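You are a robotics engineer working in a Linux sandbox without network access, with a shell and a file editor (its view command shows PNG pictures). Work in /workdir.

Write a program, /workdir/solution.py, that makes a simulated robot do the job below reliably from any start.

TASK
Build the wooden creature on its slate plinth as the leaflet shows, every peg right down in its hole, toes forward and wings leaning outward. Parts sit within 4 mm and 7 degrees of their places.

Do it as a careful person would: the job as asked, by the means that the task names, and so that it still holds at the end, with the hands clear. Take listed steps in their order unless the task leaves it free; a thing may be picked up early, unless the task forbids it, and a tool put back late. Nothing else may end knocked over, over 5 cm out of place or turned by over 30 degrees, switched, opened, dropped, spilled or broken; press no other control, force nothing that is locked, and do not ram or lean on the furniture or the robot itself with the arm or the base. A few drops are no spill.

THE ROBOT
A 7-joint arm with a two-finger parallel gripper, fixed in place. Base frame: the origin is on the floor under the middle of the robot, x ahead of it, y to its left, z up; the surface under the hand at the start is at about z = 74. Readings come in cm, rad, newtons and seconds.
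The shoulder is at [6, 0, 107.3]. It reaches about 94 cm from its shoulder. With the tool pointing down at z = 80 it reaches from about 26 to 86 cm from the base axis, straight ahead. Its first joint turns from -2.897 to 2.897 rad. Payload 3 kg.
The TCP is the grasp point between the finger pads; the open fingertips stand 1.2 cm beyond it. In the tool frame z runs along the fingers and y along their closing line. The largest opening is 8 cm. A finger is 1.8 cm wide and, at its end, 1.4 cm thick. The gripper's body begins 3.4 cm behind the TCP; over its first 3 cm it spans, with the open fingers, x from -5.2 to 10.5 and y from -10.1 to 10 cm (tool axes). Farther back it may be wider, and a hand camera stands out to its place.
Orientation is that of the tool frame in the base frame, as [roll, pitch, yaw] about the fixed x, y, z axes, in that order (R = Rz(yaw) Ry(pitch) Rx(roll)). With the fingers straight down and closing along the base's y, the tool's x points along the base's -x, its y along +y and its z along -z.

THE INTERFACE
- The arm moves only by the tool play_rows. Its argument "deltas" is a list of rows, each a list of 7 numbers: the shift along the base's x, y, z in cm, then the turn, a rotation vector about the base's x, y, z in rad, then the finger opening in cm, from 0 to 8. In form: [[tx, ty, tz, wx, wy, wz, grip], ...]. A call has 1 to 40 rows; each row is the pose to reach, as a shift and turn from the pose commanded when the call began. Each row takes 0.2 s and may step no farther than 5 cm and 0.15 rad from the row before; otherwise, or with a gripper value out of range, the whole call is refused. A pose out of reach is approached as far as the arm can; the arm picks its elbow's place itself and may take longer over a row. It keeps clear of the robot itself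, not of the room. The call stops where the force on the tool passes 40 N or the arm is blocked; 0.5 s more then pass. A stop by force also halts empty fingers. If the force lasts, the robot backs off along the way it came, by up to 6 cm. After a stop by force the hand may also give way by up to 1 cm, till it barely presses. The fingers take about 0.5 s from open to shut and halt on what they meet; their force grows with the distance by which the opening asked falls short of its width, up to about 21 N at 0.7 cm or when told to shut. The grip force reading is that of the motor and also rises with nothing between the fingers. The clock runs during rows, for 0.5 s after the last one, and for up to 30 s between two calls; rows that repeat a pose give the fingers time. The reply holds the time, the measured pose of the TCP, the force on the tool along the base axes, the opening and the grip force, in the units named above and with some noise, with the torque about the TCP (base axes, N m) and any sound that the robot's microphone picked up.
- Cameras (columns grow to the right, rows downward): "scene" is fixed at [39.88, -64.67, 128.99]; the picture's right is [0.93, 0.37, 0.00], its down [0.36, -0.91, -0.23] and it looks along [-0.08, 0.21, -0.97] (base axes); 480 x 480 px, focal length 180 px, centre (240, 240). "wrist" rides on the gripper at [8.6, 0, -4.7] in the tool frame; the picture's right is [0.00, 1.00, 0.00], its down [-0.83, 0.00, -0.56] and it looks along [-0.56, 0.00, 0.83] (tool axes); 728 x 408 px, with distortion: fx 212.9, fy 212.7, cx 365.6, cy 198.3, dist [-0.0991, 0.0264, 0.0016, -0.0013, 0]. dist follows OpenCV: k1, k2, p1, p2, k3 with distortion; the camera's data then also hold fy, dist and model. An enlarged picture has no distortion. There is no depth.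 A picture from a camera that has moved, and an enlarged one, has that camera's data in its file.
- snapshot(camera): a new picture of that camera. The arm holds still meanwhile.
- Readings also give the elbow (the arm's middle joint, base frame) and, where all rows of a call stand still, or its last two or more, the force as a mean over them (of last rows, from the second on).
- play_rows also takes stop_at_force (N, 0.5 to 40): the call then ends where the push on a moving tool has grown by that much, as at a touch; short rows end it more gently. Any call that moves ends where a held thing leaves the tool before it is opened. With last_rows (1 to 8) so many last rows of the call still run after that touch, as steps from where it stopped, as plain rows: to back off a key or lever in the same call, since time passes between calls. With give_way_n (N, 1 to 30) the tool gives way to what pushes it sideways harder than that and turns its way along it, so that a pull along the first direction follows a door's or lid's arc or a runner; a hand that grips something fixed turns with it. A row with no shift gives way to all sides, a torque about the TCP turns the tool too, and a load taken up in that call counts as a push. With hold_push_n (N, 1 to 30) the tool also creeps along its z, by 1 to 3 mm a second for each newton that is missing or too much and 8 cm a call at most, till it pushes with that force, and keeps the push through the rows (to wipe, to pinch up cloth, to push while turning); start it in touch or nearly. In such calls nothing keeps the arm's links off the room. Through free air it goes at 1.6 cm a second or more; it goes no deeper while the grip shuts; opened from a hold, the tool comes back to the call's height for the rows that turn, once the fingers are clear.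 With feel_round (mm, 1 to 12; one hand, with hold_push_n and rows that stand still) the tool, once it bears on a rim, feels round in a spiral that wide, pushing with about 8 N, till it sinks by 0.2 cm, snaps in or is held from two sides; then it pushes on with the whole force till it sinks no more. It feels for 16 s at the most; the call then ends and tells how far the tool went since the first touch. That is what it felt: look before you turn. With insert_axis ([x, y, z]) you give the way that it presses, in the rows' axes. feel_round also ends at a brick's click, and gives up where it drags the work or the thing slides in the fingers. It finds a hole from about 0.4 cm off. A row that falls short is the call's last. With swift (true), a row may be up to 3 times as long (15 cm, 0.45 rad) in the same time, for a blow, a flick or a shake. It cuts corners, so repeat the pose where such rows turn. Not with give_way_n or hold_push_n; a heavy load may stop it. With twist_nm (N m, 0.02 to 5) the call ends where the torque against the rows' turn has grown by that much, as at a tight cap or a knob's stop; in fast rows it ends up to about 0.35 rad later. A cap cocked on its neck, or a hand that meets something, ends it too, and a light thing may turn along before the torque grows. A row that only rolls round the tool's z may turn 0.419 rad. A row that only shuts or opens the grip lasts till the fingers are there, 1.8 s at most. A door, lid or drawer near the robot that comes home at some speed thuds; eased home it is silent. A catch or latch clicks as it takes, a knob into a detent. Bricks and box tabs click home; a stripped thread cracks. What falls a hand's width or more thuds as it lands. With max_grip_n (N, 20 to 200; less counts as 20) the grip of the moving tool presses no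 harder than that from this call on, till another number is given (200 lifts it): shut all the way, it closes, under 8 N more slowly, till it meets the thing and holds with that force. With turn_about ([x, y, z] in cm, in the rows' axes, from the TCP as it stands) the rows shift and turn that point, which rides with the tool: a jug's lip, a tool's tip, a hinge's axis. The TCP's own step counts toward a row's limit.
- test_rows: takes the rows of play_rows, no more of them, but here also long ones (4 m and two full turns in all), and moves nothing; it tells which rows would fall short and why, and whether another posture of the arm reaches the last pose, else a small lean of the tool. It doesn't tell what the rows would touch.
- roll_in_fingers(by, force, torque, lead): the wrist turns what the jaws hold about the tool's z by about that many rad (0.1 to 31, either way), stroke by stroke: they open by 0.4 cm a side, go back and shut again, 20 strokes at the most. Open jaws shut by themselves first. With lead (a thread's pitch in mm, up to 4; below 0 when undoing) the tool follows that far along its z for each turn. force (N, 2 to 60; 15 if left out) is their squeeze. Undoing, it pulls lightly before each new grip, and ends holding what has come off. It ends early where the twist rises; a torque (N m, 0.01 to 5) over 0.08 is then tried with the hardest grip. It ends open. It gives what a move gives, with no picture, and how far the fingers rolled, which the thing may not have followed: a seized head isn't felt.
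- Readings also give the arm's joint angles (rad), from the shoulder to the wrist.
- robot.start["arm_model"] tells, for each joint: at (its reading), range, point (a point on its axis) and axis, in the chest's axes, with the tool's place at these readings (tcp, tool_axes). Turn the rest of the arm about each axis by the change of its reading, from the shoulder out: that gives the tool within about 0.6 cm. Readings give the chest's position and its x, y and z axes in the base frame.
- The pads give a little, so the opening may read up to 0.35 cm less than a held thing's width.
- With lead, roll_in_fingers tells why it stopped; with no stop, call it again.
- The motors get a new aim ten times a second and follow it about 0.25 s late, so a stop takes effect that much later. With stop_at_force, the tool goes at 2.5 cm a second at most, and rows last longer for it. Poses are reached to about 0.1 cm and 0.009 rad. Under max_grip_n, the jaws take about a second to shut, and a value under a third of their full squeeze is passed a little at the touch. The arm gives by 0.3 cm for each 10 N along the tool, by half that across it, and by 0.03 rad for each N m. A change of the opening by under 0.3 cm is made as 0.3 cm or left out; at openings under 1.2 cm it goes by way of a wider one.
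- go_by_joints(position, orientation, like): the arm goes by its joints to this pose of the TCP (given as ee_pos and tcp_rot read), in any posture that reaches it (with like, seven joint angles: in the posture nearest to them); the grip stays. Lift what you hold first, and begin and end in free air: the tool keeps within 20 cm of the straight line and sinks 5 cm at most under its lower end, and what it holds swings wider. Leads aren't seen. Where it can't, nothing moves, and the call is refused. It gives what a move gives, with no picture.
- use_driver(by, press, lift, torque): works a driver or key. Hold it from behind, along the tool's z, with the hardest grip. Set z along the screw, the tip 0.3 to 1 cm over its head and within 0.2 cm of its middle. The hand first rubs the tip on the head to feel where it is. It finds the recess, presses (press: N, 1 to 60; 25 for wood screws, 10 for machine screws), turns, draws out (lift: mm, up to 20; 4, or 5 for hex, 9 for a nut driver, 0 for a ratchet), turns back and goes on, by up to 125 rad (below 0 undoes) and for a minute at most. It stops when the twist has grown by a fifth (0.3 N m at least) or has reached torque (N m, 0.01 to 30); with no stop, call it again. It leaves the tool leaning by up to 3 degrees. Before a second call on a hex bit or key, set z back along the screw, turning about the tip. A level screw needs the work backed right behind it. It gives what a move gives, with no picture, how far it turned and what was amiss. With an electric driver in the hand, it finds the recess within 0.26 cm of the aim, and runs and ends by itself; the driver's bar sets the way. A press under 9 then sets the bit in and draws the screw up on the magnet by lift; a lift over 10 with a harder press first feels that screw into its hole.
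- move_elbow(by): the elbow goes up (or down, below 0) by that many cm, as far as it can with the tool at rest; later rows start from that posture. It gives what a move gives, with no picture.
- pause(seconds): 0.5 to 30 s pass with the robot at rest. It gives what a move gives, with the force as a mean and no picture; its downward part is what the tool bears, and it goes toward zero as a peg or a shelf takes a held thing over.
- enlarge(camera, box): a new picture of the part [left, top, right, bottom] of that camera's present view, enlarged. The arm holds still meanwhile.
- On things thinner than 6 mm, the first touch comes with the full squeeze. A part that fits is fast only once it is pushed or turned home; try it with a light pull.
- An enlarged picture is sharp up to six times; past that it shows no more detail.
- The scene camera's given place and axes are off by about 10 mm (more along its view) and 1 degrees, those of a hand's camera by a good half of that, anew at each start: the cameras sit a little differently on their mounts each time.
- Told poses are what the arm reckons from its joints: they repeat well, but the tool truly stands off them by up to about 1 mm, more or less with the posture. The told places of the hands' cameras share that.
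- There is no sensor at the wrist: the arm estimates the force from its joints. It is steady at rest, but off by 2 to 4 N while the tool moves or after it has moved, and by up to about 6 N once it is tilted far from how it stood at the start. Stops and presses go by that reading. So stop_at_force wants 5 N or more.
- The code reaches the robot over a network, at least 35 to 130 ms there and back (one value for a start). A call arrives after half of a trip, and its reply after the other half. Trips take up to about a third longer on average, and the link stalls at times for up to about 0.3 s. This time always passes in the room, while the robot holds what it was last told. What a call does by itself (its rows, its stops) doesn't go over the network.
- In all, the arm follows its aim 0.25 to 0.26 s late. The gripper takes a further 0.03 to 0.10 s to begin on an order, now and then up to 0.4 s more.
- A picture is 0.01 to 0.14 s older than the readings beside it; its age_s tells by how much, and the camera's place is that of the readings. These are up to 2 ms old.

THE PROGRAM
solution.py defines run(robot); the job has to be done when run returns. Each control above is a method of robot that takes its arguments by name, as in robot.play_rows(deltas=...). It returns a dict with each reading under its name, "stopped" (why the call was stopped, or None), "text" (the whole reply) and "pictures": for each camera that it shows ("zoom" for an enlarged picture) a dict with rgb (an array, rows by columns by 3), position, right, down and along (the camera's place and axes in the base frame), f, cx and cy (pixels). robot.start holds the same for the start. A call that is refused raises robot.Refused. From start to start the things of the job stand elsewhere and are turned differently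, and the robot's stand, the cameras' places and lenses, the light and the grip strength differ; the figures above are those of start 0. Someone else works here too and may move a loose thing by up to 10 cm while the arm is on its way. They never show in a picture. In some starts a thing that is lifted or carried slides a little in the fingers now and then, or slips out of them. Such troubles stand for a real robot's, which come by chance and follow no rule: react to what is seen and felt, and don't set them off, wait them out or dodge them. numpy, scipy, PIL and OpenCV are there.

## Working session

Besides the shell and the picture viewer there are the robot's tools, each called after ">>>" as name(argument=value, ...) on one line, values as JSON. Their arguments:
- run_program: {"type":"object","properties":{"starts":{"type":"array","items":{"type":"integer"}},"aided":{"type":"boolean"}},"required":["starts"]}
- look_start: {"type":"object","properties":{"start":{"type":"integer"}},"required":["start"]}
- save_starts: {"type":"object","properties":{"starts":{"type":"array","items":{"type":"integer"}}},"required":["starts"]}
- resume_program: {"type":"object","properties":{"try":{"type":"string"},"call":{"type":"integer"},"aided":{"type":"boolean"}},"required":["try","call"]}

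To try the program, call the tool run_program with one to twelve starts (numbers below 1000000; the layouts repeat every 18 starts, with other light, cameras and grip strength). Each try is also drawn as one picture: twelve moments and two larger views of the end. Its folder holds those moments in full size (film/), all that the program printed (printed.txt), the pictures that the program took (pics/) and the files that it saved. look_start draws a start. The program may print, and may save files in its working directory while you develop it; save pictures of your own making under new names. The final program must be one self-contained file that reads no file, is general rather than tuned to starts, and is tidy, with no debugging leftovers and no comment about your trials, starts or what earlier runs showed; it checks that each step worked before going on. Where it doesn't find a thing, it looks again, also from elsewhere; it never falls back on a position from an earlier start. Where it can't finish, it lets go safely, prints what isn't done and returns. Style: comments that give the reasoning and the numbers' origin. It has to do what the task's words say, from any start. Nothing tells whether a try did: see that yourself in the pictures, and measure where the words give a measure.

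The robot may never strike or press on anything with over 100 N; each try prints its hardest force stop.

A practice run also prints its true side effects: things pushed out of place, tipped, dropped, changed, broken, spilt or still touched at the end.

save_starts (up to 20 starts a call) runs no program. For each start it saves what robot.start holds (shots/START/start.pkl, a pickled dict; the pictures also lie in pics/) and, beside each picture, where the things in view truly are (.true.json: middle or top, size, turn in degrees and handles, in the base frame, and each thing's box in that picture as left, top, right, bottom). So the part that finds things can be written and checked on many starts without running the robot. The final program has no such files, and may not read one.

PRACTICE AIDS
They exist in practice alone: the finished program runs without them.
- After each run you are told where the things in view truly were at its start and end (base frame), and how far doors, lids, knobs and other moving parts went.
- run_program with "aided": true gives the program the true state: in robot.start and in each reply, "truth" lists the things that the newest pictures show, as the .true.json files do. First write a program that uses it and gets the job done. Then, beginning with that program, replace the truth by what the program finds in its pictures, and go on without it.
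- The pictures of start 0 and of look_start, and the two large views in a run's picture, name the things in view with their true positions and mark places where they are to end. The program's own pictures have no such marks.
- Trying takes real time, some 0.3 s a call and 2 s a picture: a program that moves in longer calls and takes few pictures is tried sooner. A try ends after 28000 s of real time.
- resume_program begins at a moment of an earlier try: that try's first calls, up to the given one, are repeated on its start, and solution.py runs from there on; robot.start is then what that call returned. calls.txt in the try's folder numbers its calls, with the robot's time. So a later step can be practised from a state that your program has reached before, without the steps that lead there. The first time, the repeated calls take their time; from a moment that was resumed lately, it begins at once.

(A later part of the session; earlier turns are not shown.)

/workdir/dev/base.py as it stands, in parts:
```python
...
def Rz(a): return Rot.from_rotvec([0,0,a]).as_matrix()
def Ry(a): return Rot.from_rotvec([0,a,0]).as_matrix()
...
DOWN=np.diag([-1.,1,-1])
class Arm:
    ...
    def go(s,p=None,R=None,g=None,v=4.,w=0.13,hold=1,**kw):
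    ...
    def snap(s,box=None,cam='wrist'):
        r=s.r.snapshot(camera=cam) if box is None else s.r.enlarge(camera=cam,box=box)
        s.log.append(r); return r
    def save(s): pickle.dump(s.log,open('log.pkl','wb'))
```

```bash
cd /workdir; ls runs/004_start3 runs/004_start3/pics; cd runs/004_start3/pics; python3 -c "
import cv2,glob,numpy as np
fs=sorted(glob.glob('*.png'))[2:]
ims=[cv2.imread(f) for f in fs]
cv2.imwrite('/workdir/dev/t.png',np.vstack([cv2.resize(cv2.rotate(i,cv2.ROTATE_180),(1092,612)) for i in ims]))"
```

```text
runs/004_start3:
calls.txt
film
film.png
log.pkl
pics
printed.txt
solution.py

runs/004_start3/pics:
000_scene.json
000_scene.png
000_wrist.json
000_wrist.png
002_wrist.json
002_wrist.png
003_zoom.json
003_zoom.png
005_wrist.json
005_wrist.png
```

View /workdir/dev/t.png

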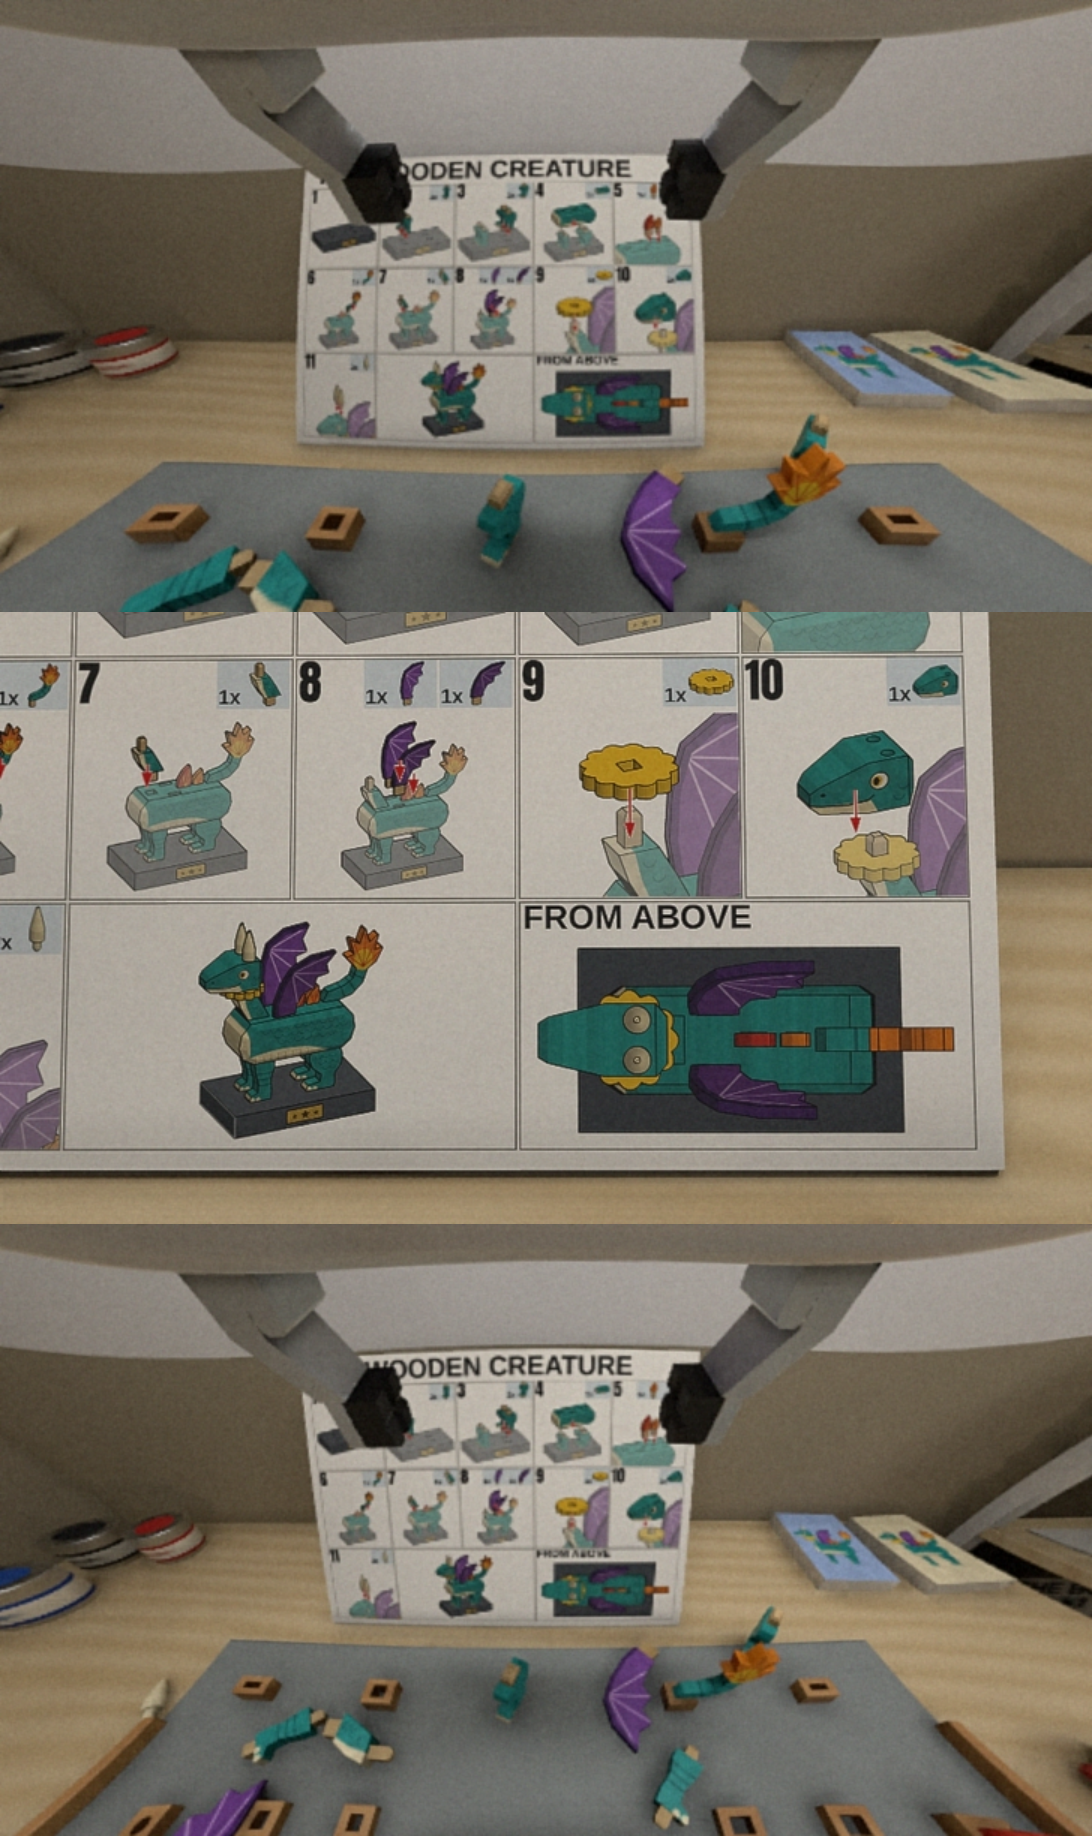

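```bash
cd /workdir; cat dev/base.py > solution.py; cat >> solution.py <<'E'
def run(robot):
    a=Arm(robot)
    r=a.go([76,7,108],Ry(-0.35)@DOWN); print(r['text'])
    a.snap()
    r=a.go([72,7,100],Ry(-0.5)@DOWN); print(r['text'])
    a.go([72,7,108],Ry(-0.7)@DOWN)
    a.snap()
    a.go([72,7,100],Ry(-0.5)@DOWN)
    # image is upside down: leaflet spans cols 258..530, rows 110..305
    for b in ([258,110,378,175],[365,110,485,175],[420,110,540,175],[258,168,378,233],[350,168,470,233],[420,168,540,233],[258,228,378,293],[350,228,470,293]):
        a.snap(b)
    a.go([72,13,100],Ry(-0.5)@DOWN)
    a.snap([380,228,500,293])
    a.snap()
    a.save()
E
```

```text
(no output)
```

>>> run_program(starts=[3])

```text
start 3: the program ran to its end; ended at 8 s after 17 calls; force stops 0; side effects: none; picture: runs/005_start3/film.png
truly, at the start (base frame, cm): slim front leg middle [67.7, -4.1, 75.3], turned 49.0 degrees; slim front leg middle [70.9, 30.9, 75.3], turned 29.0 degrees; big hind leg middle [74.8, 9.9, 78.0], turned -25.0 degrees; big hind leg middle [80.1, -15.8, 78.0], turned -43.0 degrees; creature body middle [56.0, -13.6, 77.1], turned -90.0 degrees; creature neck middle [70.7, 23.5, 75.8], turned -2.0 degrees; plumed tail middle [75.0, -8.8, 79.7], turned -90.0 degrees; red crest middle [65.0, -25.1, 77.1], turned -90.0 degrees; orange crest middle [56.0, -25.6, 76.6], turned -90.0 degrees; left wing middle [76.0, -2.6, 74.9], turned -138.0 degrees; right wing middle [64.1, 34.8, 75.7], turned 0.0 degrees; yellow ruff middle [56.0, 32.5, 75.9], turned -90.0 degrees; creature head middle [44.1, 33.5, 75.7], turned -77.0 degrees; cream horn middle [60.8, 27.7, 75.3], turned -61.0 degrees; cream horn middle [74.0, 47.3, 74.7], turned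 -58.0 degrees; slate plinth middle [58.5, 7.0, 75.9], turned -90.0 degrees
truly, at the end (base frame, cm): slim front leg middle [67.7, -4.1, 75.3], turned 49.0 degrees; slim front leg middle [70.9, 30.9, 75.3], turned 29.0 degrees; big hind leg middle [74.8, 9.9, 78.0], turned -25.0 degrees; big hind leg middle [80.1, -15.8, 78.0], turned -43.0 degrees; creature body middle [56.0, -13.6, 77.1], turned -90.0 degrees; creature neck middle [70.7, 23.5, 75.8], turned -2.0 degrees; plumed tail middle [75.0, -8.8, 79.7], turned -90.0 degrees; red crest middle [65.0, -25.1, 77.1], turned -90.0 degrees; left wing middle [76.0, -2.6, 74.9], turned -138.0 degrees; right wing middle [64.1, 34.8, 75.7], turned 0.0 degrees; yellow ruff middle [56.0, 32.5, 75.9], turned -90.0 degrees; creature head middle [44.1, 33.5, 75.7], turned -77.0 degrees; cream horn middle [74.0, 47.3, 74.7], turned -58.0 degrees; model parts board middle [66.0, 7.0, 75.2], turned -90.0 degrees; creature leaflet middle [93.5, 12.0, 87.3], turned -90.0 degrees; slate plinth middle [58.5, 7.0, 75.9], turned -90.0 degrees
t: 2.6
ee_pos: [76.0, 7.02, 107.96]
tcp_rot: [3.14, 0.345, 3.138]
wrist_force: [-0.9, 0.1, -0.9]
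ft_torque: [-0.18, -0.07, -0.2]
opening: 7.99
gripper_force: 0.1
joint angles: [0.19, 0.304, -0.093, 1.752, -0.012, 0.745, 0.117]
elbow: [23.09, 2.51, 134.99]
joints allow a turn about the tool's z of: [2.094, -4.189]
chest position: [0.01, -0.01, 107.29]
chest axes: [[1.0, 0.0001, 0.0], [-0.0001, 1.0, 0.0], [0.0, 0.0, 1.0]]
t: 4.0
ee_pos: [71.99, 6.98, 100.01]
tcp_rot: [3.141, 0.503, 3.14]
wrist_force: [0.1, -0.6, -1.3]
ft_torque: [-0.03, 0.06, -0.06]
opening: 7.99
gripper_force: 0.1
joint angles: [0.222, 0.26, -0.12, 2.11, -0.091, 0.276, 0.195]
elbow: [21.89, 2.58, 135.72]
joints allow a turn about the tool's z of: [2.618, -4.538]
chest position: [0.01, -0.01, 107.29]
chest axes: [[1.0, 0.0, 0.0], [0.0, 1.0, 0.0], [0.0, 0.0, 1.0]]
```

```bash
cd /workdir; cat > dev/mont.py <<'E'
import cv2,glob,numpy as np,sys
# mont.py out cols scale rot files...
out,cols,sc,rot=sys.argv[1],int(sys.argv[2]),float(sys.argv[3]),int(sys.argv[4])
fs=sys.argv[5:]
ims=[]
for f in fs:
    i=cv2.imread(f)
    if rot: i=cv2.rotate(i,cv2.ROTATE_180)
    i=cv2.resize(i,(int(728*sc),int(408*sc)) if i.shape[1]!=i.shape[0] else (int(408*sc),int(408*sc)),interpolation=cv2.INTER_CUBIC if sc>1 else cv2.INTER_AREA)
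    c=np.zeros((int(408*sc),int(728*sc),3),np.uint8); c[:i.shape[0],:i.shape[1]]=i
    cv2.putText(c,f.split('/')[-1][:-4],(3,14),0,0.5,(0,255,255),1)
    ims.append(c)
while len(ims)%cols: ims.append(np.zeros_like(ims[0]))
cv2.imwrite(out,np.vstack([np.hstack(ims[k:k+cols]) for k in range(0,len(ims),cols)]))
E
python3 dev/mont.py dev/t.png 3 0.95 1 runs/005_start3/pics/*zoom.png
```

```text
(no output)
```

View /workdir/dev/t.png

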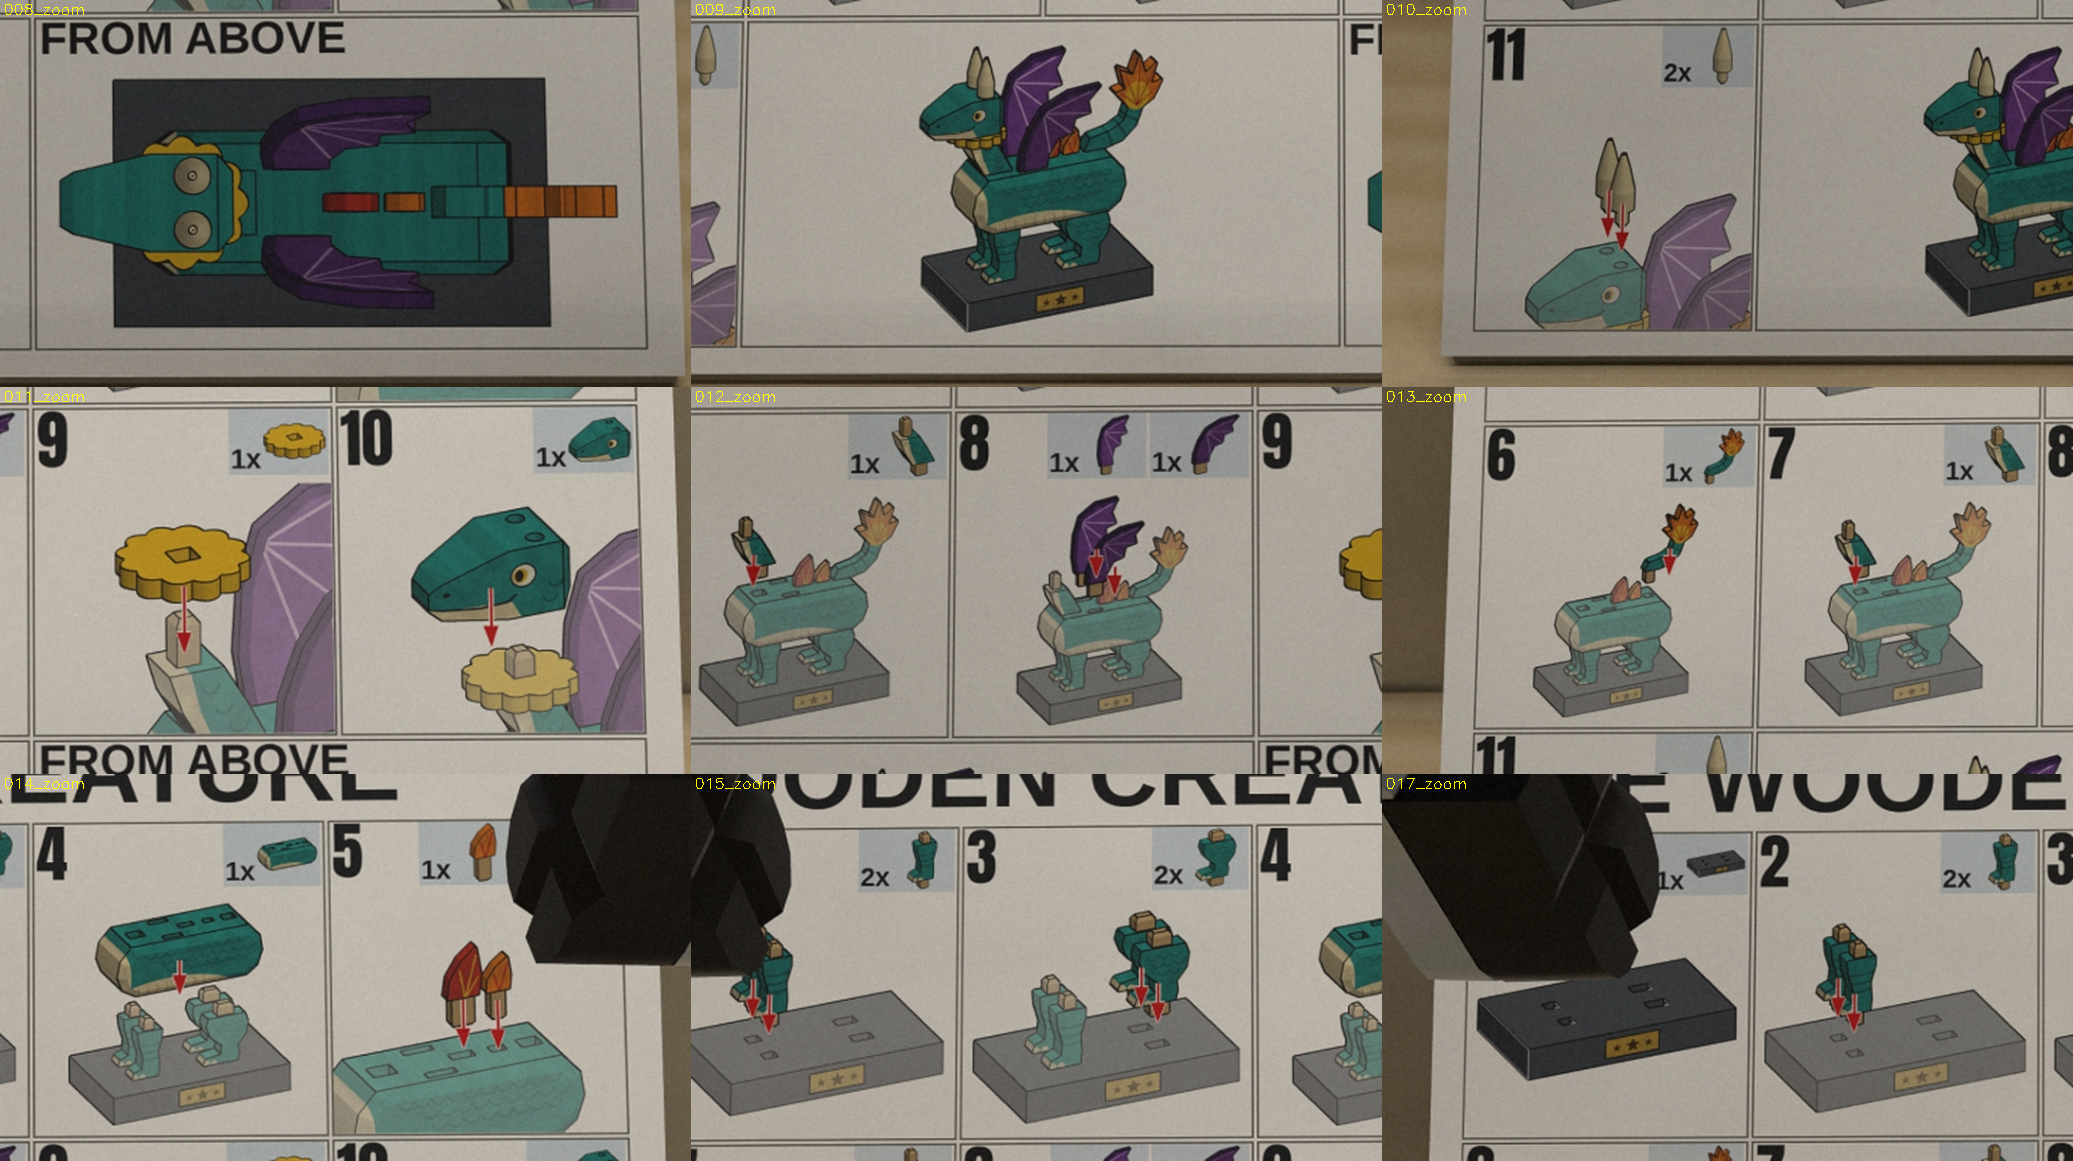

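```bash
cd /workdir
pip list 2>/dev/null | head -50; which gcc g++ cc; free -g
cat dev/base.py > solution.py; cat >> solution.py <<'E'
CP=np.array([8.6,0,-4.7]); CA=np.array([-.56,0,.828])
def view(a,t,d,az,el,zooms=(2.5,),off=0.0):
    """camera looks at t from distance d; az: heading of view, el: tilt from straight down"""
    R=Rz(az)@Ry(np.arcsin(.56)-el)@DOWN
    al=Rz(az)@np.array([np.sin(el-off),0,-np.cos(el-off)])
    p=np.array(t)-d*al-R@CP
    a.go(p,R)
    for z in zooms:
        if z==1: a.snap()
        else:
            cy=198.3-212.7*np.tan(off)
            a.snap([365.6-364/z,max(0,cy-204/z),365.6+364/z,max(0,cy-204/z)+408/z])
def run(robot):
    a=Arm(robot)
    t=[58.5,7,77]
    for az,el in [(0,.3),(.8,.3),(1.57,.3),(-.8,.3),(-1.57,.3),(-1.57,.8),(0,.8),(1.57,.8),(1.57,0.0),(0,0.0)]:
        view(a,t,24,az,el,(1,2.5),off=0.15)
    a.save()
E
```

```text
               total        used        free      shared  buff/cache   available
Mem:               3           0           3           0           0           3
Swap:              0           0           0which: no gcc in (/usr/local/sbin:/usr/local/bin:/usr/sbin:/usr/bin:/sbin:/bin)
which: no g++ in (/usr/local/sbin:/usr/local/bin:/usr/sbin:/usr/bin:/sbin:/bin)
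which: no cc in (/usr/local/sbin:/usr/local/bin:/usr/sbin:/usr/bin:/sbin:/bin)
```

>>> run_program(starts=[3])

```text
start 3: the program ran to its end; ended at 27 s after 30 calls; force stops 0; side effects: none; picture: runs/006_start3/film.png
truly, at the start (base frame, cm): slim front leg middle [67.7, -4.1, 75.3], turned 49.0 degrees; slim front leg middle [70.9, 30.9, 75.3], turned 29.0 degrees; big hind leg middle [74.8, 9.9, 78.0], turned -25.0 degrees; big hind leg middle [80.1, -15.8, 78.0], turned -43.0 degrees; creature body middle [56.0, -13.6, 77.1], turned -90.0 degrees; creature neck middle [70.7, 23.5, 75.8], turned -2.0 degrees; plumed tail middle [75.0, -8.8, 79.7], turned -90.0 degrees; red crest middle [65.0, -25.1, 77.1], turned -90.0 degrees; orange crest middle [56.0, -25.6, 76.6], turned -90.0 degrees; left wing middle [76.0, -2.6, 74.9], turned -138.0 degrees; right wing middle [64.1, 34.8, 75.7], turned 0.0 degrees; yellow ruff middle [56.0, 32.5, 75.9], turned -90.0 degrees; creature head middle [44.1, 33.5, 75.7], turned -77.0 degrees; cream horn middle [60.8, 27.7, 75.3], turned -61.0 degrees; cream horn middle [74.0, 47.3, 74.7], turned -58.0 degrees; slate plinth middle [58.5, 7.0, 75.9], turned -90.0 degrees
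truly, at the end (base frame, cm): slim front leg middle [67.7, -4.1, 75.3], turned 49.0 degrees; slim front leg middle [70.9, 30.9, 75.3], turned 29.0 degrees; big hind leg middle [74.8, 9.9, 78.0], turned -25.0 degrees; big hind leg middle [80.1, -15.8, 78.0], turned -43.0 degrees; creature body middle [56.0, -13.6, 77.1], turned -90.0 degrees; creature neck middle [70.7, 23.5, 75.8], turned -2.0 degrees; plumed tail middle [75.0, -8.8, 79.7], turned -90.0 degrees; red crest middle [65.0, -25.1, 77.1], turned -90.0 degrees; orange crest middle [56.0, -25.6, 76.6], turned -90.0 degrees; left wing middle [76.0, -2.6, 74.9], turned -138.0 degrees; right wing middle [64.1, 34.8, 75.7], turned 0.0 degrees; yellow ruff middle [56.0, 32.5, 75.9], turned -90.0 degrees; creature head middle [44.1, 33.5, 75.7], turned -77.0 degrees; cream horn middle [60.8, 27.7, 75.3], turned -61.0 degrees; cream horn middle [74.0, 47.3, 74.7], turned -58.0 degrees; model parts board middle [66.0, 7.0, 75.2], turned -90.0 degrees
```

```bash
cd /workdir; python3 dev/mont.py dev/t.png 3 0.9 0 runs/006_start3/pics/*zoom.png $(ls runs/006_start3/pics/*wrist.png | tail -2); python3 -c "
import sys; print(sys.version)
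import pkgutil; print([m.name for m in pkgutil.iter_modules() if 'site-packages' in str(m.module_finder)])"
```

```text
3.13.15 (main, Aug  5 2026, 12:25:43) [GCC 15.3.0]
['OpenGL', 'PIL', 'absl', 'etils', 'fsspec', 'glfw', 'importlib_resources', 'mujoco', 'numpy', 'scipy', 'typing_extensions', 'zipp']
```

View /workdir/dev/t.png

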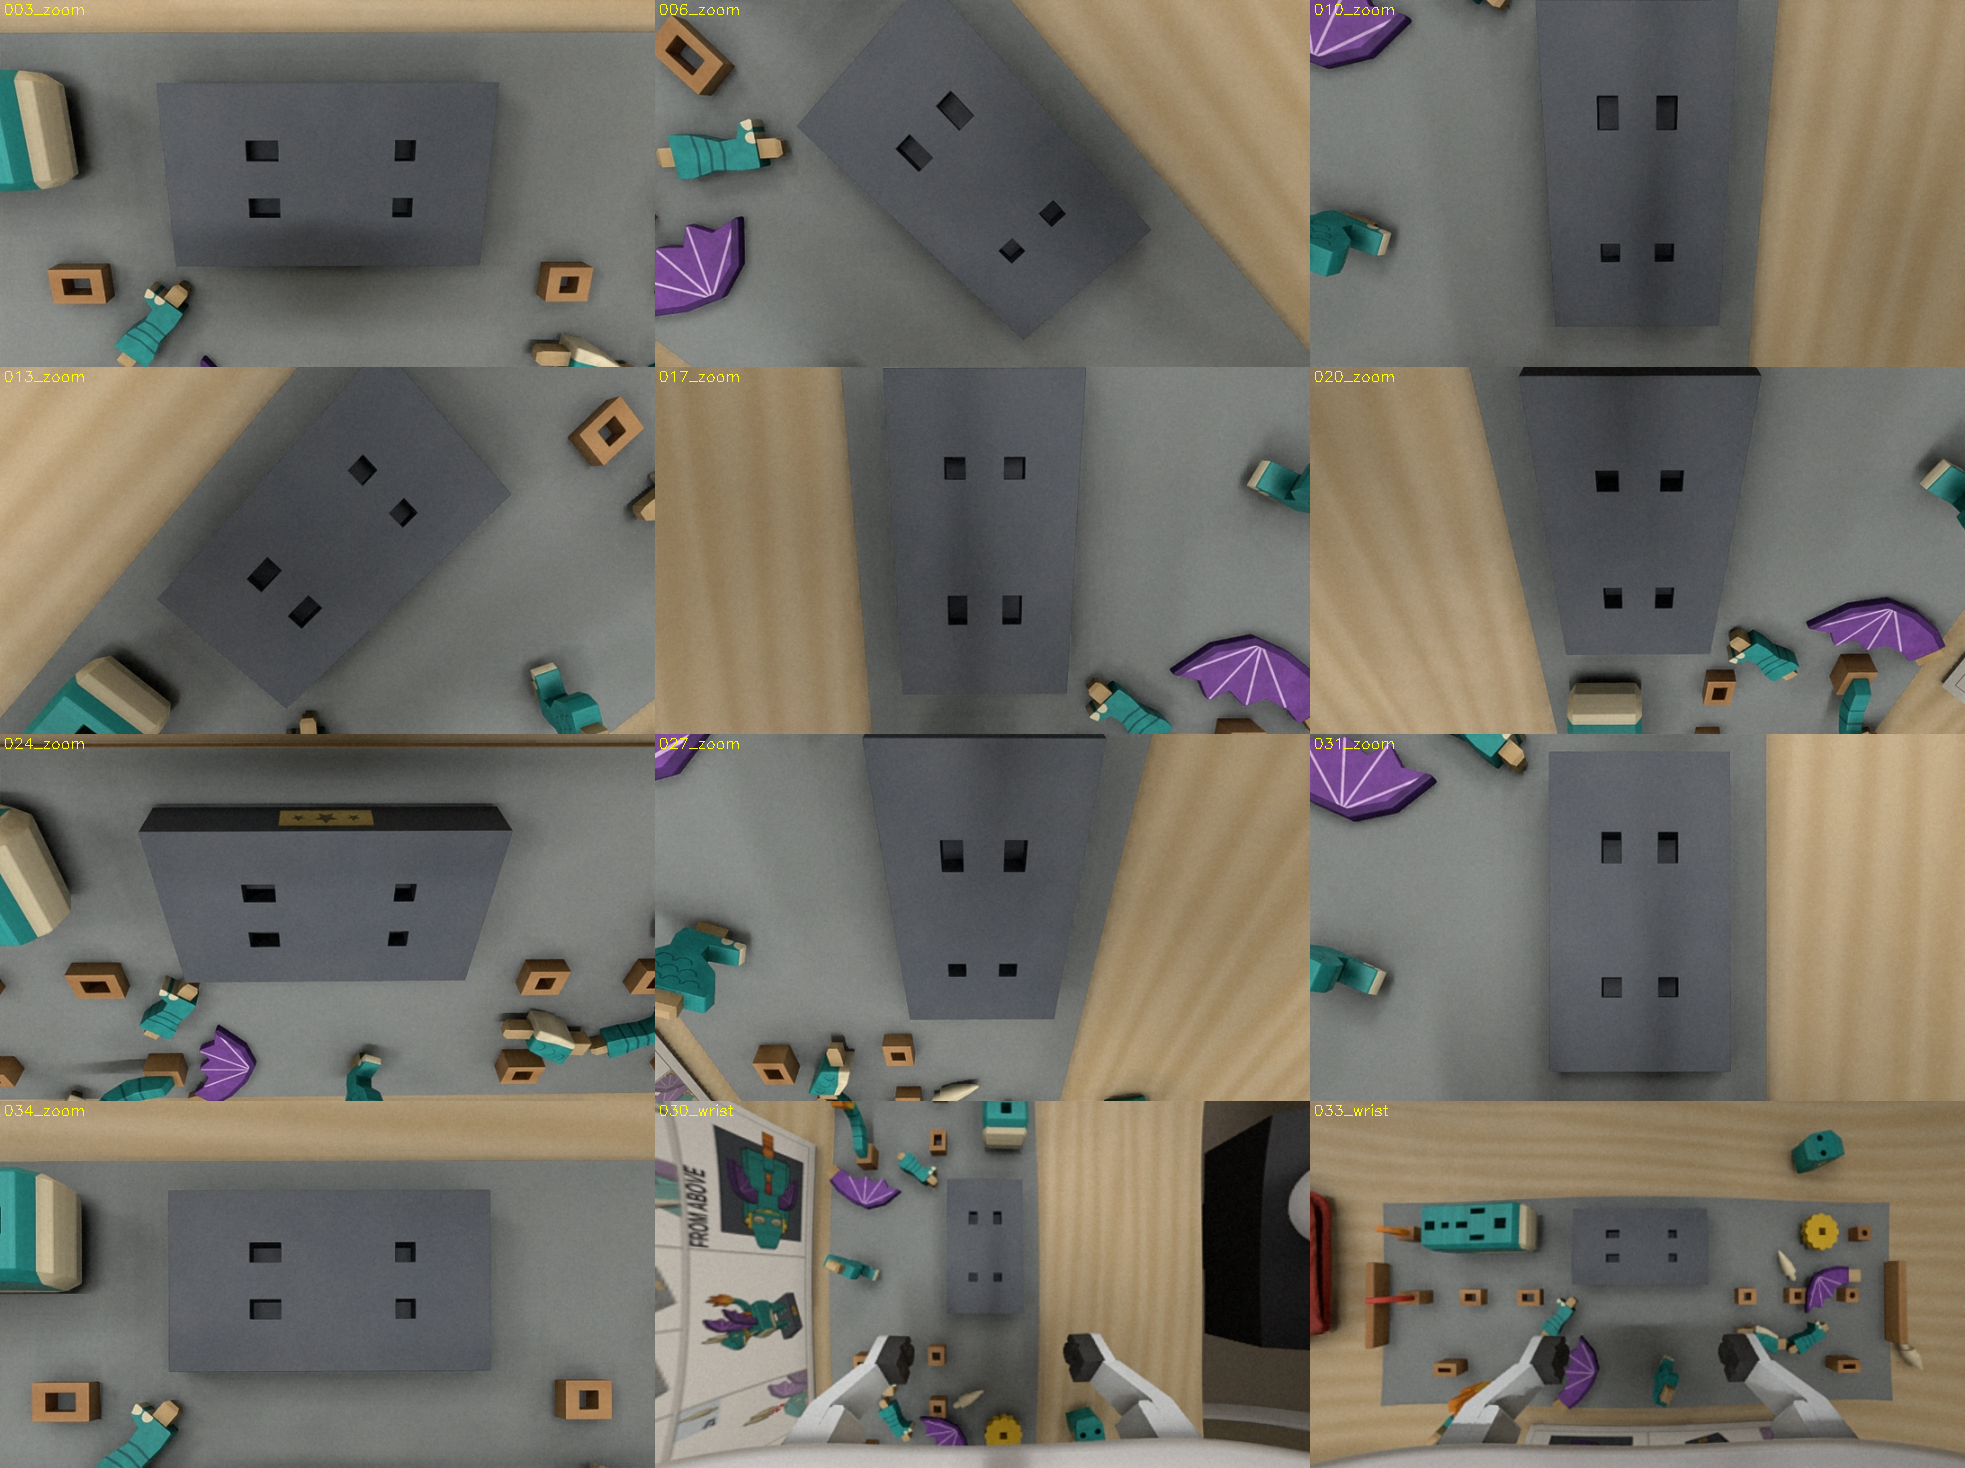

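>>> save_starts(starts=[18,19,20,21,22,23,24,25,26,27,28,29,30,31,32,33,34,35,1001,50003])

```text
shots/18: start.pkl, pics/000_scene.true.json, pics/000_wrist.true.json
shots/19: start.pkl, pics/000_scene.true.json, pics/000_wrist.true.json
shots/20: start.pkl, pics/000_scene.true.json, pics/000_wrist.true.json
shots/21: start.pkl, pics/000_scene.true.json, pics/000_wrist.true.json
shots/22: start.pkl, pics/000_scene.true.json, pics/000_wrist.true.json
shots/23: start.pkl, pics/000_scene.true.json, pics/000_wrist.true.json
shots/24: start.pkl, pics/000_scene.true.json, pics/000_wrist.true.json
shots/25: start.pkl, pics/000_scene.true.json, pics/000_wrist.true.json
shots/26: start.pkl, pics/000_scene.true.json, pics/000_wrist.true.json
shots/27: start.pkl, pics/000_scene.true.json, pics/000_wrist.true.json
shots/28: start.pkl, pics/000_scene.true.json, pics/000_wrist.true.json
shots/29: start.pkl, pics/000_scene.true.json, pics/000_wrist.true.json
shots/30: start.pkl, pics/000_scene.true.json, pics/000_wrist.true.json
shots/31: start.pkl, pics/000_scene.true.json, pics/000_wrist.true.json
shots/32: start.pkl, pics/000_scene.true.json, pics/000_wrist.true.json
shots/33: start.pkl, pics/000_scene.true.json, pics/000_wrist.true.json
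shots/34: start.pkl, pics/000_scene.true.json, pics/000_wrist.true.json
shots/35: start.pkl, pics/000_scene.true.json, pics/000_wrist.true.json
shots/1001: start.pkl, pics/000_scene.true.json, pics/000_wrist.true.json
shots/50003: start.pkl, pics/000_scene.true.json, pics/000_wrist.true.json
```

```bash
cd /workdir; cat > dev/truths2.py <<'E'
import json, numpy as np, pickle, glob
L={}
for d in sorted(glob.glob('shots/*'),key=lambda s:int(s.split('/')[1])):
    i=int(d.split('/')[1])
    for c in ('scene','wrist'):
        for t in json.load(open(f'{d}/pics/000_{c}.true.json'))['things']:
            t.pop('box',None)
            L.setdefault(i%18,{})[(t['name'],tuple(t['centre']))]=t
pickle.dump(L,open('dev/layouts.pkl','wb'))
for i,T in L.items():
    s=''
    for t in sorted(T.values(),key=lambda t:t['name']):
        if t['name'].split()[-1] in('leg','horn','wing','neck','head'):
            c=t['centre']; s+=f" {t['name'].split()[-2][:2]+t['name'].split()[-1][:2]}:{np.hypot(c[0]-6,c[1]):.0f}/{t['tilt']}"
    print(i,len(T),s)
print({t['name']:t['size'] for T in L.values() for t in T.values()})
E
python3 dev/truths2.py
```

```text
0 19  hile:65/0 hile:70/0 crho:43/90 crho:67/90 crho:43/90 crhe:32/0 crne:71/90 lewi:73/77 riwi:80/112 frle:73/90 frle:72/90 frle:72/90
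1 17  hile:63/0 hile:74/0 crho:47/90 crho:88/90 crhe:71/14 crne:73/90 lewi:66/77 riwi:83/111 frle:64/90 frle:87/88
2 15  hile:62/0 hile:66/0 hile:66/0 crho:59/73 crhe:61/0 crne:82/90 lewi:75/74 riwi:81/106 frle:60/90 frle:71/90
3 19  hile:70/0 hile:76/0 crho:61/90 crho:83/90 crho:83/90 crhe:51/0 crne:69/90 lewi:70/77 riwi:68/96 frle:62/90 frle:72/90
4 16  hile:78/0 hile:72/0 crho:52/90 crho:67/90 crhe:50/0 crne:67/90 lewi:83/79 riwi:78/106 frle:65/90 frle:72/90
5 17  hile:73/0 hile:67/0 crho:51/90 crho:61/90 crhe:42/8 crne:65/90 lewi:80/73 riwi:77/78 frle:76/90 frle:70/90
6 20  hile:64/0 hile:72/0 hile:64/0 hile:72/0 crho:65/90 crho:72/90 crho:65/90 crhe:56/0 crne:70/90 lewi:80/73 riwi:82/106 frle:72/90 frle:62/90
7 18  hile:68/0 hile:65/0 crho:50/90 crho:66/90 crhe:45/0 crhe:45/0 crne:74/90 lewi:72/77 riwi:64/77 riwi:64/77 frle:71/90 frle:70/90
8 17  hile:66/0 hile:65/0 crho:69/90 crho:86/90 crhe:67/0 crne:87/90 lewi:75/75 riwi:79/93 frle:77/90 frle:87/90
9 17  hile:71/0 hile:66/0 crho:53/90 crho:70/90 crhe:43/0 crne:76/90 lewi:74/97 riwi:71/90 frle:64/90 frle:65/90
10 16  hile:63/0 hile:67/0 crho:59/90 crho:61/90 crhe:45/17 crne:65/7 lewi:78/94 riwi:76/77 frle:68/90 frle:67/90
11 19  hile:64/0 hile:72/0 hile:72/0 crho:60/90 crho:70/90 crhe:56/12 crne:69/90 lewi:73/92 riwi:76/106 riwi:76/106 frle:66/90 frle:73/90 frle:73/90
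12 16  hile:73/0 hile:61/0 crho:31/90 crhe:55/0 crne:70/90 lewi:72/77 riwi:81/113 frle:67/90 frle:73/90
13 16  hile:61/0 hile:67/0 crho:64/90 crho:82/90 crhe:54/1 crne:76/90 lewi:70/77 riwi:78/106 frle:63/90 frle:65/90
14 18  hile:68/0 hile:67/0 crho:65/75 crho:82/90 crhe:53/0 crne:62/90 lewi:62/88 riwi:80/107 frle:74/90 frle:65/90
15 17  hile:64/0 hile:63/0 crho:52/90 crho:82/90 crhe:41/0 crne:68/90 lewi:81/73 riwi:62/106 frle:66/90 frle:57/90
16 17  hile:69/0 hile:62/0 crho:61/90 crho:78/90 crhe:34/0 crne:80/90 lewi:76/91 riwi:74/89 frle:70/90 frle:77/90
17 25  hile:63/0 hile:66/0 hile:63/0 crho:48/90 crho:48/90 crho:77/90 crhe:46/0 crhe:46/0 crne:76/90 lewi:68/77 lewi:68/77 riwi:88/102 riwi:88/102 frle:69/90 frle:74/90
{'slim front leg': [3.0, 1.4, 6.9], 'big hind leg': [4.5, 1.4, 6.9], 'creature body': [14.1, 5.6, 5.0], 'creature neck': [4.0, 2.5, 7.0], 'plumed tail': [7.4, 1.2, 10.1], 'red crest': [2.2, 0.7, 5.0], 'orange crest': [1.6, 0.7, 4.0], 'left wing': [6.8, 2.8, 9.7], 'right wing': [6.8, 2.8, 9.7], 'yellow ruff': [4.9, 4.9, 0.8], 'creature head': [6.8, 3.8, 3.4], 'cream horn': [1.4, 1.4, 4.9], 'slate plinth': [17.0, 9.6, 2.6], 'folded red t-shirt': [18.9, 22.9, 2.1], 'model parts board': [76.0, 30.0, 2.4]}
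```

```bash
cd /workdir; cat >> dev/base.py <<'E'
CP=np.array([8.6,0,-4.7]); CA=np.array([-.56,0,.828])
def view(a,t,d,az,el,zooms=(2.5,),off=0.15,tag=None):
    """camera looks at t from distance d; az: heading of view, el: tilt of the line of sight from straight down"""
    R=Rz(az)@Ry(np.arcsin(.56)-el-off)@DOWN
    al=Rz(az)@np.array([np.sin(el),0,-np.cos(el)])
    p=np.array(t)-d*al-R@CP
    rv=Rot.from_matrix(R@a.R.T).as_rotvec()
    t_=a.r.test_rows(deltas=[[*map(float,p-a.p),*map(float,rv),8.]])['text']
    if 'short' in t_.lower() and 'none' not in t_.lower() and 'no row' not in t_.lower(): print(tag,az,el,'SKIP',t_[:200]); return
    if np.linalg.norm(p-a.p)>12 and min(p[2],a.p[2])<96:
        a.go([a.p[0],a.p[1],max(a.p[2],95)]); a.go([p[0],p[1],max(p[2],95)],R)
    a.go(p,R)
    for z in zooms:
        if z==1: r=a.snap()
        else:
            cy=198.3-212.7*np.tan(off)
            r=a.snap([365.6-364/z,max(0,cy-204/z),365.6+364/z,max(0,cy-204/z)+408/z])
        r['tag']=(tag,az,el)
E
cat dev/base.py > solution.py; cat >> solution.py <<'E'
def run(robot):
    a=Arm(robot)
    print(robot.test_rows(deltas=[[0,0,1,0,0,0,8]])['text'])
    print(robot.test_rows(deltas=[[70,0,1,0,0,0,8]])['text'])
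    T={'fleg':[67.7,-4.1,75.3],'hleg':[74.8,9.9,78],'body':[56,-13.6,77.1],'neck':[70.7,23.5,75.8],'tail':[75,-8.8,79.7],'red':[65,-25.1,77.1],'orange':[56,-25.6,76.6],
     'lwing':[76,-2.6,74.9],'rwing':[64.1,34.8,75.7],'ruff':[56,32.5,75.9],'head':[44.1,33.5,75.7],'horn':[60.8,27.7,75.3]}
    for k in ['orange','red','body','tail','fleg','lwing','hleg','neck','horn','rwing','ruff','head']:
        t=T[k]; z={'body':2.8,'tail':3,'lwing':3.5,'rwing':3.5}.get(k,4.5); d=24 if k!='tail' else 26
        for az,el in [(0,0.05),(-1.5,.85),(-.6,1.0),(0,1.0),(.6,1.0),(1.5,.85)]:
            view(a,t,d,az,el,(z,),tag=k)
    a.save()
E
```

```text
(no output)
```

>>> run_program(starts=[3])

```text
start 3: the program ran to its end; ended at 89 s after 146 calls; force stops 0; side effects: none; picture: runs/008_start3/film.png
truly, at the start (base frame, cm): slim front leg middle [67.7, -4.1, 75.3], turned 49.0 degrees; slim front leg middle [70.9, 30.9, 75.3], turned 29.0 degrees; big hind leg middle [74.8, 9.9, 78.0], turned -25.0 degrees; big hind leg middle [80.1, -15.8, 78.0], turned -43.0 degrees; creature body middle [56.0, -13.6, 77.1], turned -90.0 degrees; creature neck middle [70.7, 23.5, 75.8], turned -2.0 degrees; plumed tail middle [75.0, -8.8, 79.7], turned -90.0 degrees; red crest middle [65.0, -25.1, 77.1], turned -90.0 degrees; orange crest middle [56.0, -25.6, 76.6], turned -90.0 degrees; left wing middle [76.0, -2.6, 74.9], turned -138.0 degrees; right wing middle [64.1, 34.8, 75.7], turned 0.0 degrees; yellow ruff middle [56.0, 32.5, 75.9], turned -90.0 degrees; creature head middle [44.1, 33.5, 75.7], turned -77.0 degrees; cream horn middle [60.8, 27.7, 75.3], turned -61.0 degrees; cream horn middle [74.0, 47.3, 74.7], turned -58.0 degrees; slate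 plinth middle [58.5, 7.0, 75.9], turned -90.0 degrees
truly, at the end (base frame, cm): slim front leg middle [67.7, -4.1, 75.3], turned 49.0 degrees; slim front leg middle [70.9, 30.9, 75.3], turned 29.0 degrees; big hind leg middle [74.8, 9.9, 78.0], turned -25.0 degrees; creature body middle [56.0, -13.6, 77.1], turned -90.0 degrees; creature neck middle [70.7, 23.5, 75.8], turned -2.0 degrees; plumed tail middle [75.0, -8.8, 79.7], turned -90.0 degrees; left wing middle [76.0, -2.6, 74.9], turned -138.0 degrees; right wing middle [64.1, 34.8, 75.7], turned 0.0 degrees; yellow ruff middle [56.0, 32.5, 75.9], turned -90.0 degrees; creature head middle [44.1, 33.5, 75.7], turned -77.0 degrees; cream horn middle [60.8, 27.7, 75.3], turned -61.0 degrees; slate plinth middle [58.5, 7.0, 75.9], turned -90.0 degrees; model parts board middle [66.0, 7.0, 75.2], turned -90.0 degrees
reaches the last pose)
neck 1.5 0.85 SKIP would fall short: row 1 (row 1: joint 5, 6 at its end (1 is at the shoulder); short by 8.3 cm and 0.89 rad; another posture of the arm reaches the last pose)
horn 0 0.05 SKIP would fall short: row 1 (row 1: joint 5, 6 at its end (1 is at the shoulder); short by 10.6 cm and 1.082 rad; another posture of the arm reaches the last pose)
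horn -1.5 0.85 SKIP would fall short: row 1 (row 1: joint 6, 7 at its end (1 is at the shoulder); short by 11.2 cm and 1.257 rad; another posture of the arm reaches the last pose)
horn 1.5 0.85 SKIP would fall short: row 1 (row 1: joint 5, 6 at its end (1 is at the shoulder); short by 5.3 cm and 0.576 rad; another posture of the arm reaches the last pose)
rwing 0 0.05 SKIP would fall short: row 1 (row 1: joint 6, 7 at its end (1 is at the shoulder); short by 16.2 cm and 0.838 rad; another posture of the arm reaches the last pose)
rwing 0.6 1.0 SKIP would fall short: row 1 (row 1: joint 5, 6 at its end (1 is at the shoulder); short by 5.8 cm and 0.559 rad; another posture of the arm reaches the last pose)
rwing 1.5 0.85 SKIP would fall short: row 1 (row 1: joint 5, 6 at its end (1 is at the shoulder); short by 12.7 cm and 1.466 rad; another posture of the arm reaches the last pose)
ruff 0 0.05 SKIP would fall short: row 1 (row 1: joint 5, 6 at its end (1 is at the shoulder); short by 8.1 cm and 0.942 rad; another posture of the arm reaches the last pose)
ruff 0.6 1.0 SKIP would fall short: row 1 (row 1: joint 5, 6 at its end (1 is at the shoulder); short by 4.4 cm and 0.419 rad; another posture of the arm reaches the last pose)
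ruff 1.5 0.85 SKIP would fall short: row 1 (row 1: joint 5, 6 at its end (1 is at the shoulder); short by 11.6 cm and 1.361 rad; another posture of the arm reaches the last pose)
head 0 0.05 SKIP would fall short: row 1 (row 1: joint 5, 6 at its end (1 is at the shoulder); short by 4.0 cm and 0.82 rad; another posture of the arm reaches the last pose)
head -0.6 1.0 SKIP would fall short: row 1 (row 1: the arm would meet the robot's body; short by 0.5 cm and 0.052 rad; another posture of the arm reaches the last pose)
head 0.6 1.0 SKIP would fall short: row 1 (row 1: joint 5, 6 at its end (1 is at the shoulder); short by 0.7 cm and 0.07 rad; another posture of the arm reaches the last pose)
head 1.5 0.85 SKIP would fall short: row 1 (row 1: joint 5, 6 at its end (1 is at the shoulder); short by 8.8 cm and 1.03 rad; another posture of the arm reaches the last pose)
```

```bash
cd /workdir; python3 -c "
import pickle
L=pickle.load(open('runs/008_start3/log.pkl','rb'))
print([r['tag'] for r in L])"; head -c 600 runs/008_start3/printed.txt; python3 dev/mont.py dev/t.png 4 0.68 1 $(ls runs/008_start3/pics/*zoom.png | head -24)
```

```text
[('orange', 0, 0.05), ('orange', -1.5, 0.85), ('orange', -0.6, 1.0), ('orange', 0, 1.0), ('red', -0.6, 1.0), ('red', 0, 1.0), ('body', -0.6, 1.0), ('body', 0, 1.0), ('tail', 0, 1.0), ('fleg', -0.6, 1.0), ('fleg', 0, 1.0), ('lwing', 0, 1.0), ('hleg', 0, 1.0), ('neck', 0, 1.0), ('neck', 0.6, 1.0), ('horn', -0.6, 1.0), ('horn', 0, 1.0), ('horn', 0.6, 1.0), ('rwing', -1.5, 0.85), ('rwing', -0.6, 1.0), ('rwing', 0, 1.0), ('ruff', -1.5, 0.85), ('ruff', -0.6, 1.0), ('ruff', 0, 1.0), ('head', -1.5, 0.85), ('head', 0, 1.0)]
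every row is in reach
would fall short: row 1 (row 1: the arm is stretched; short by 34.9 cm and 0.0 rad; no clear posture reaches the last pose from here)
orange 0.6 1.0 SKIP would fall short: row 1 (row 1: joint 5, 6 at its end (1 is at the shoulder); short by 2.2 cm and 0.209 rad; another posture of the arm reaches the last pose)
orange 1.5 0.85 SKIP would fall short: row 1 (row 1: joint 5, 6 at its end (1 is at the shoulder); short by 9.3 cm and 1.082 rad; another posture of the arm reaches the last pose)
red 0 0.05 SKIP would fall short: row 1 (row 1: joint 6, 7 at its end (1 is at the sh
```

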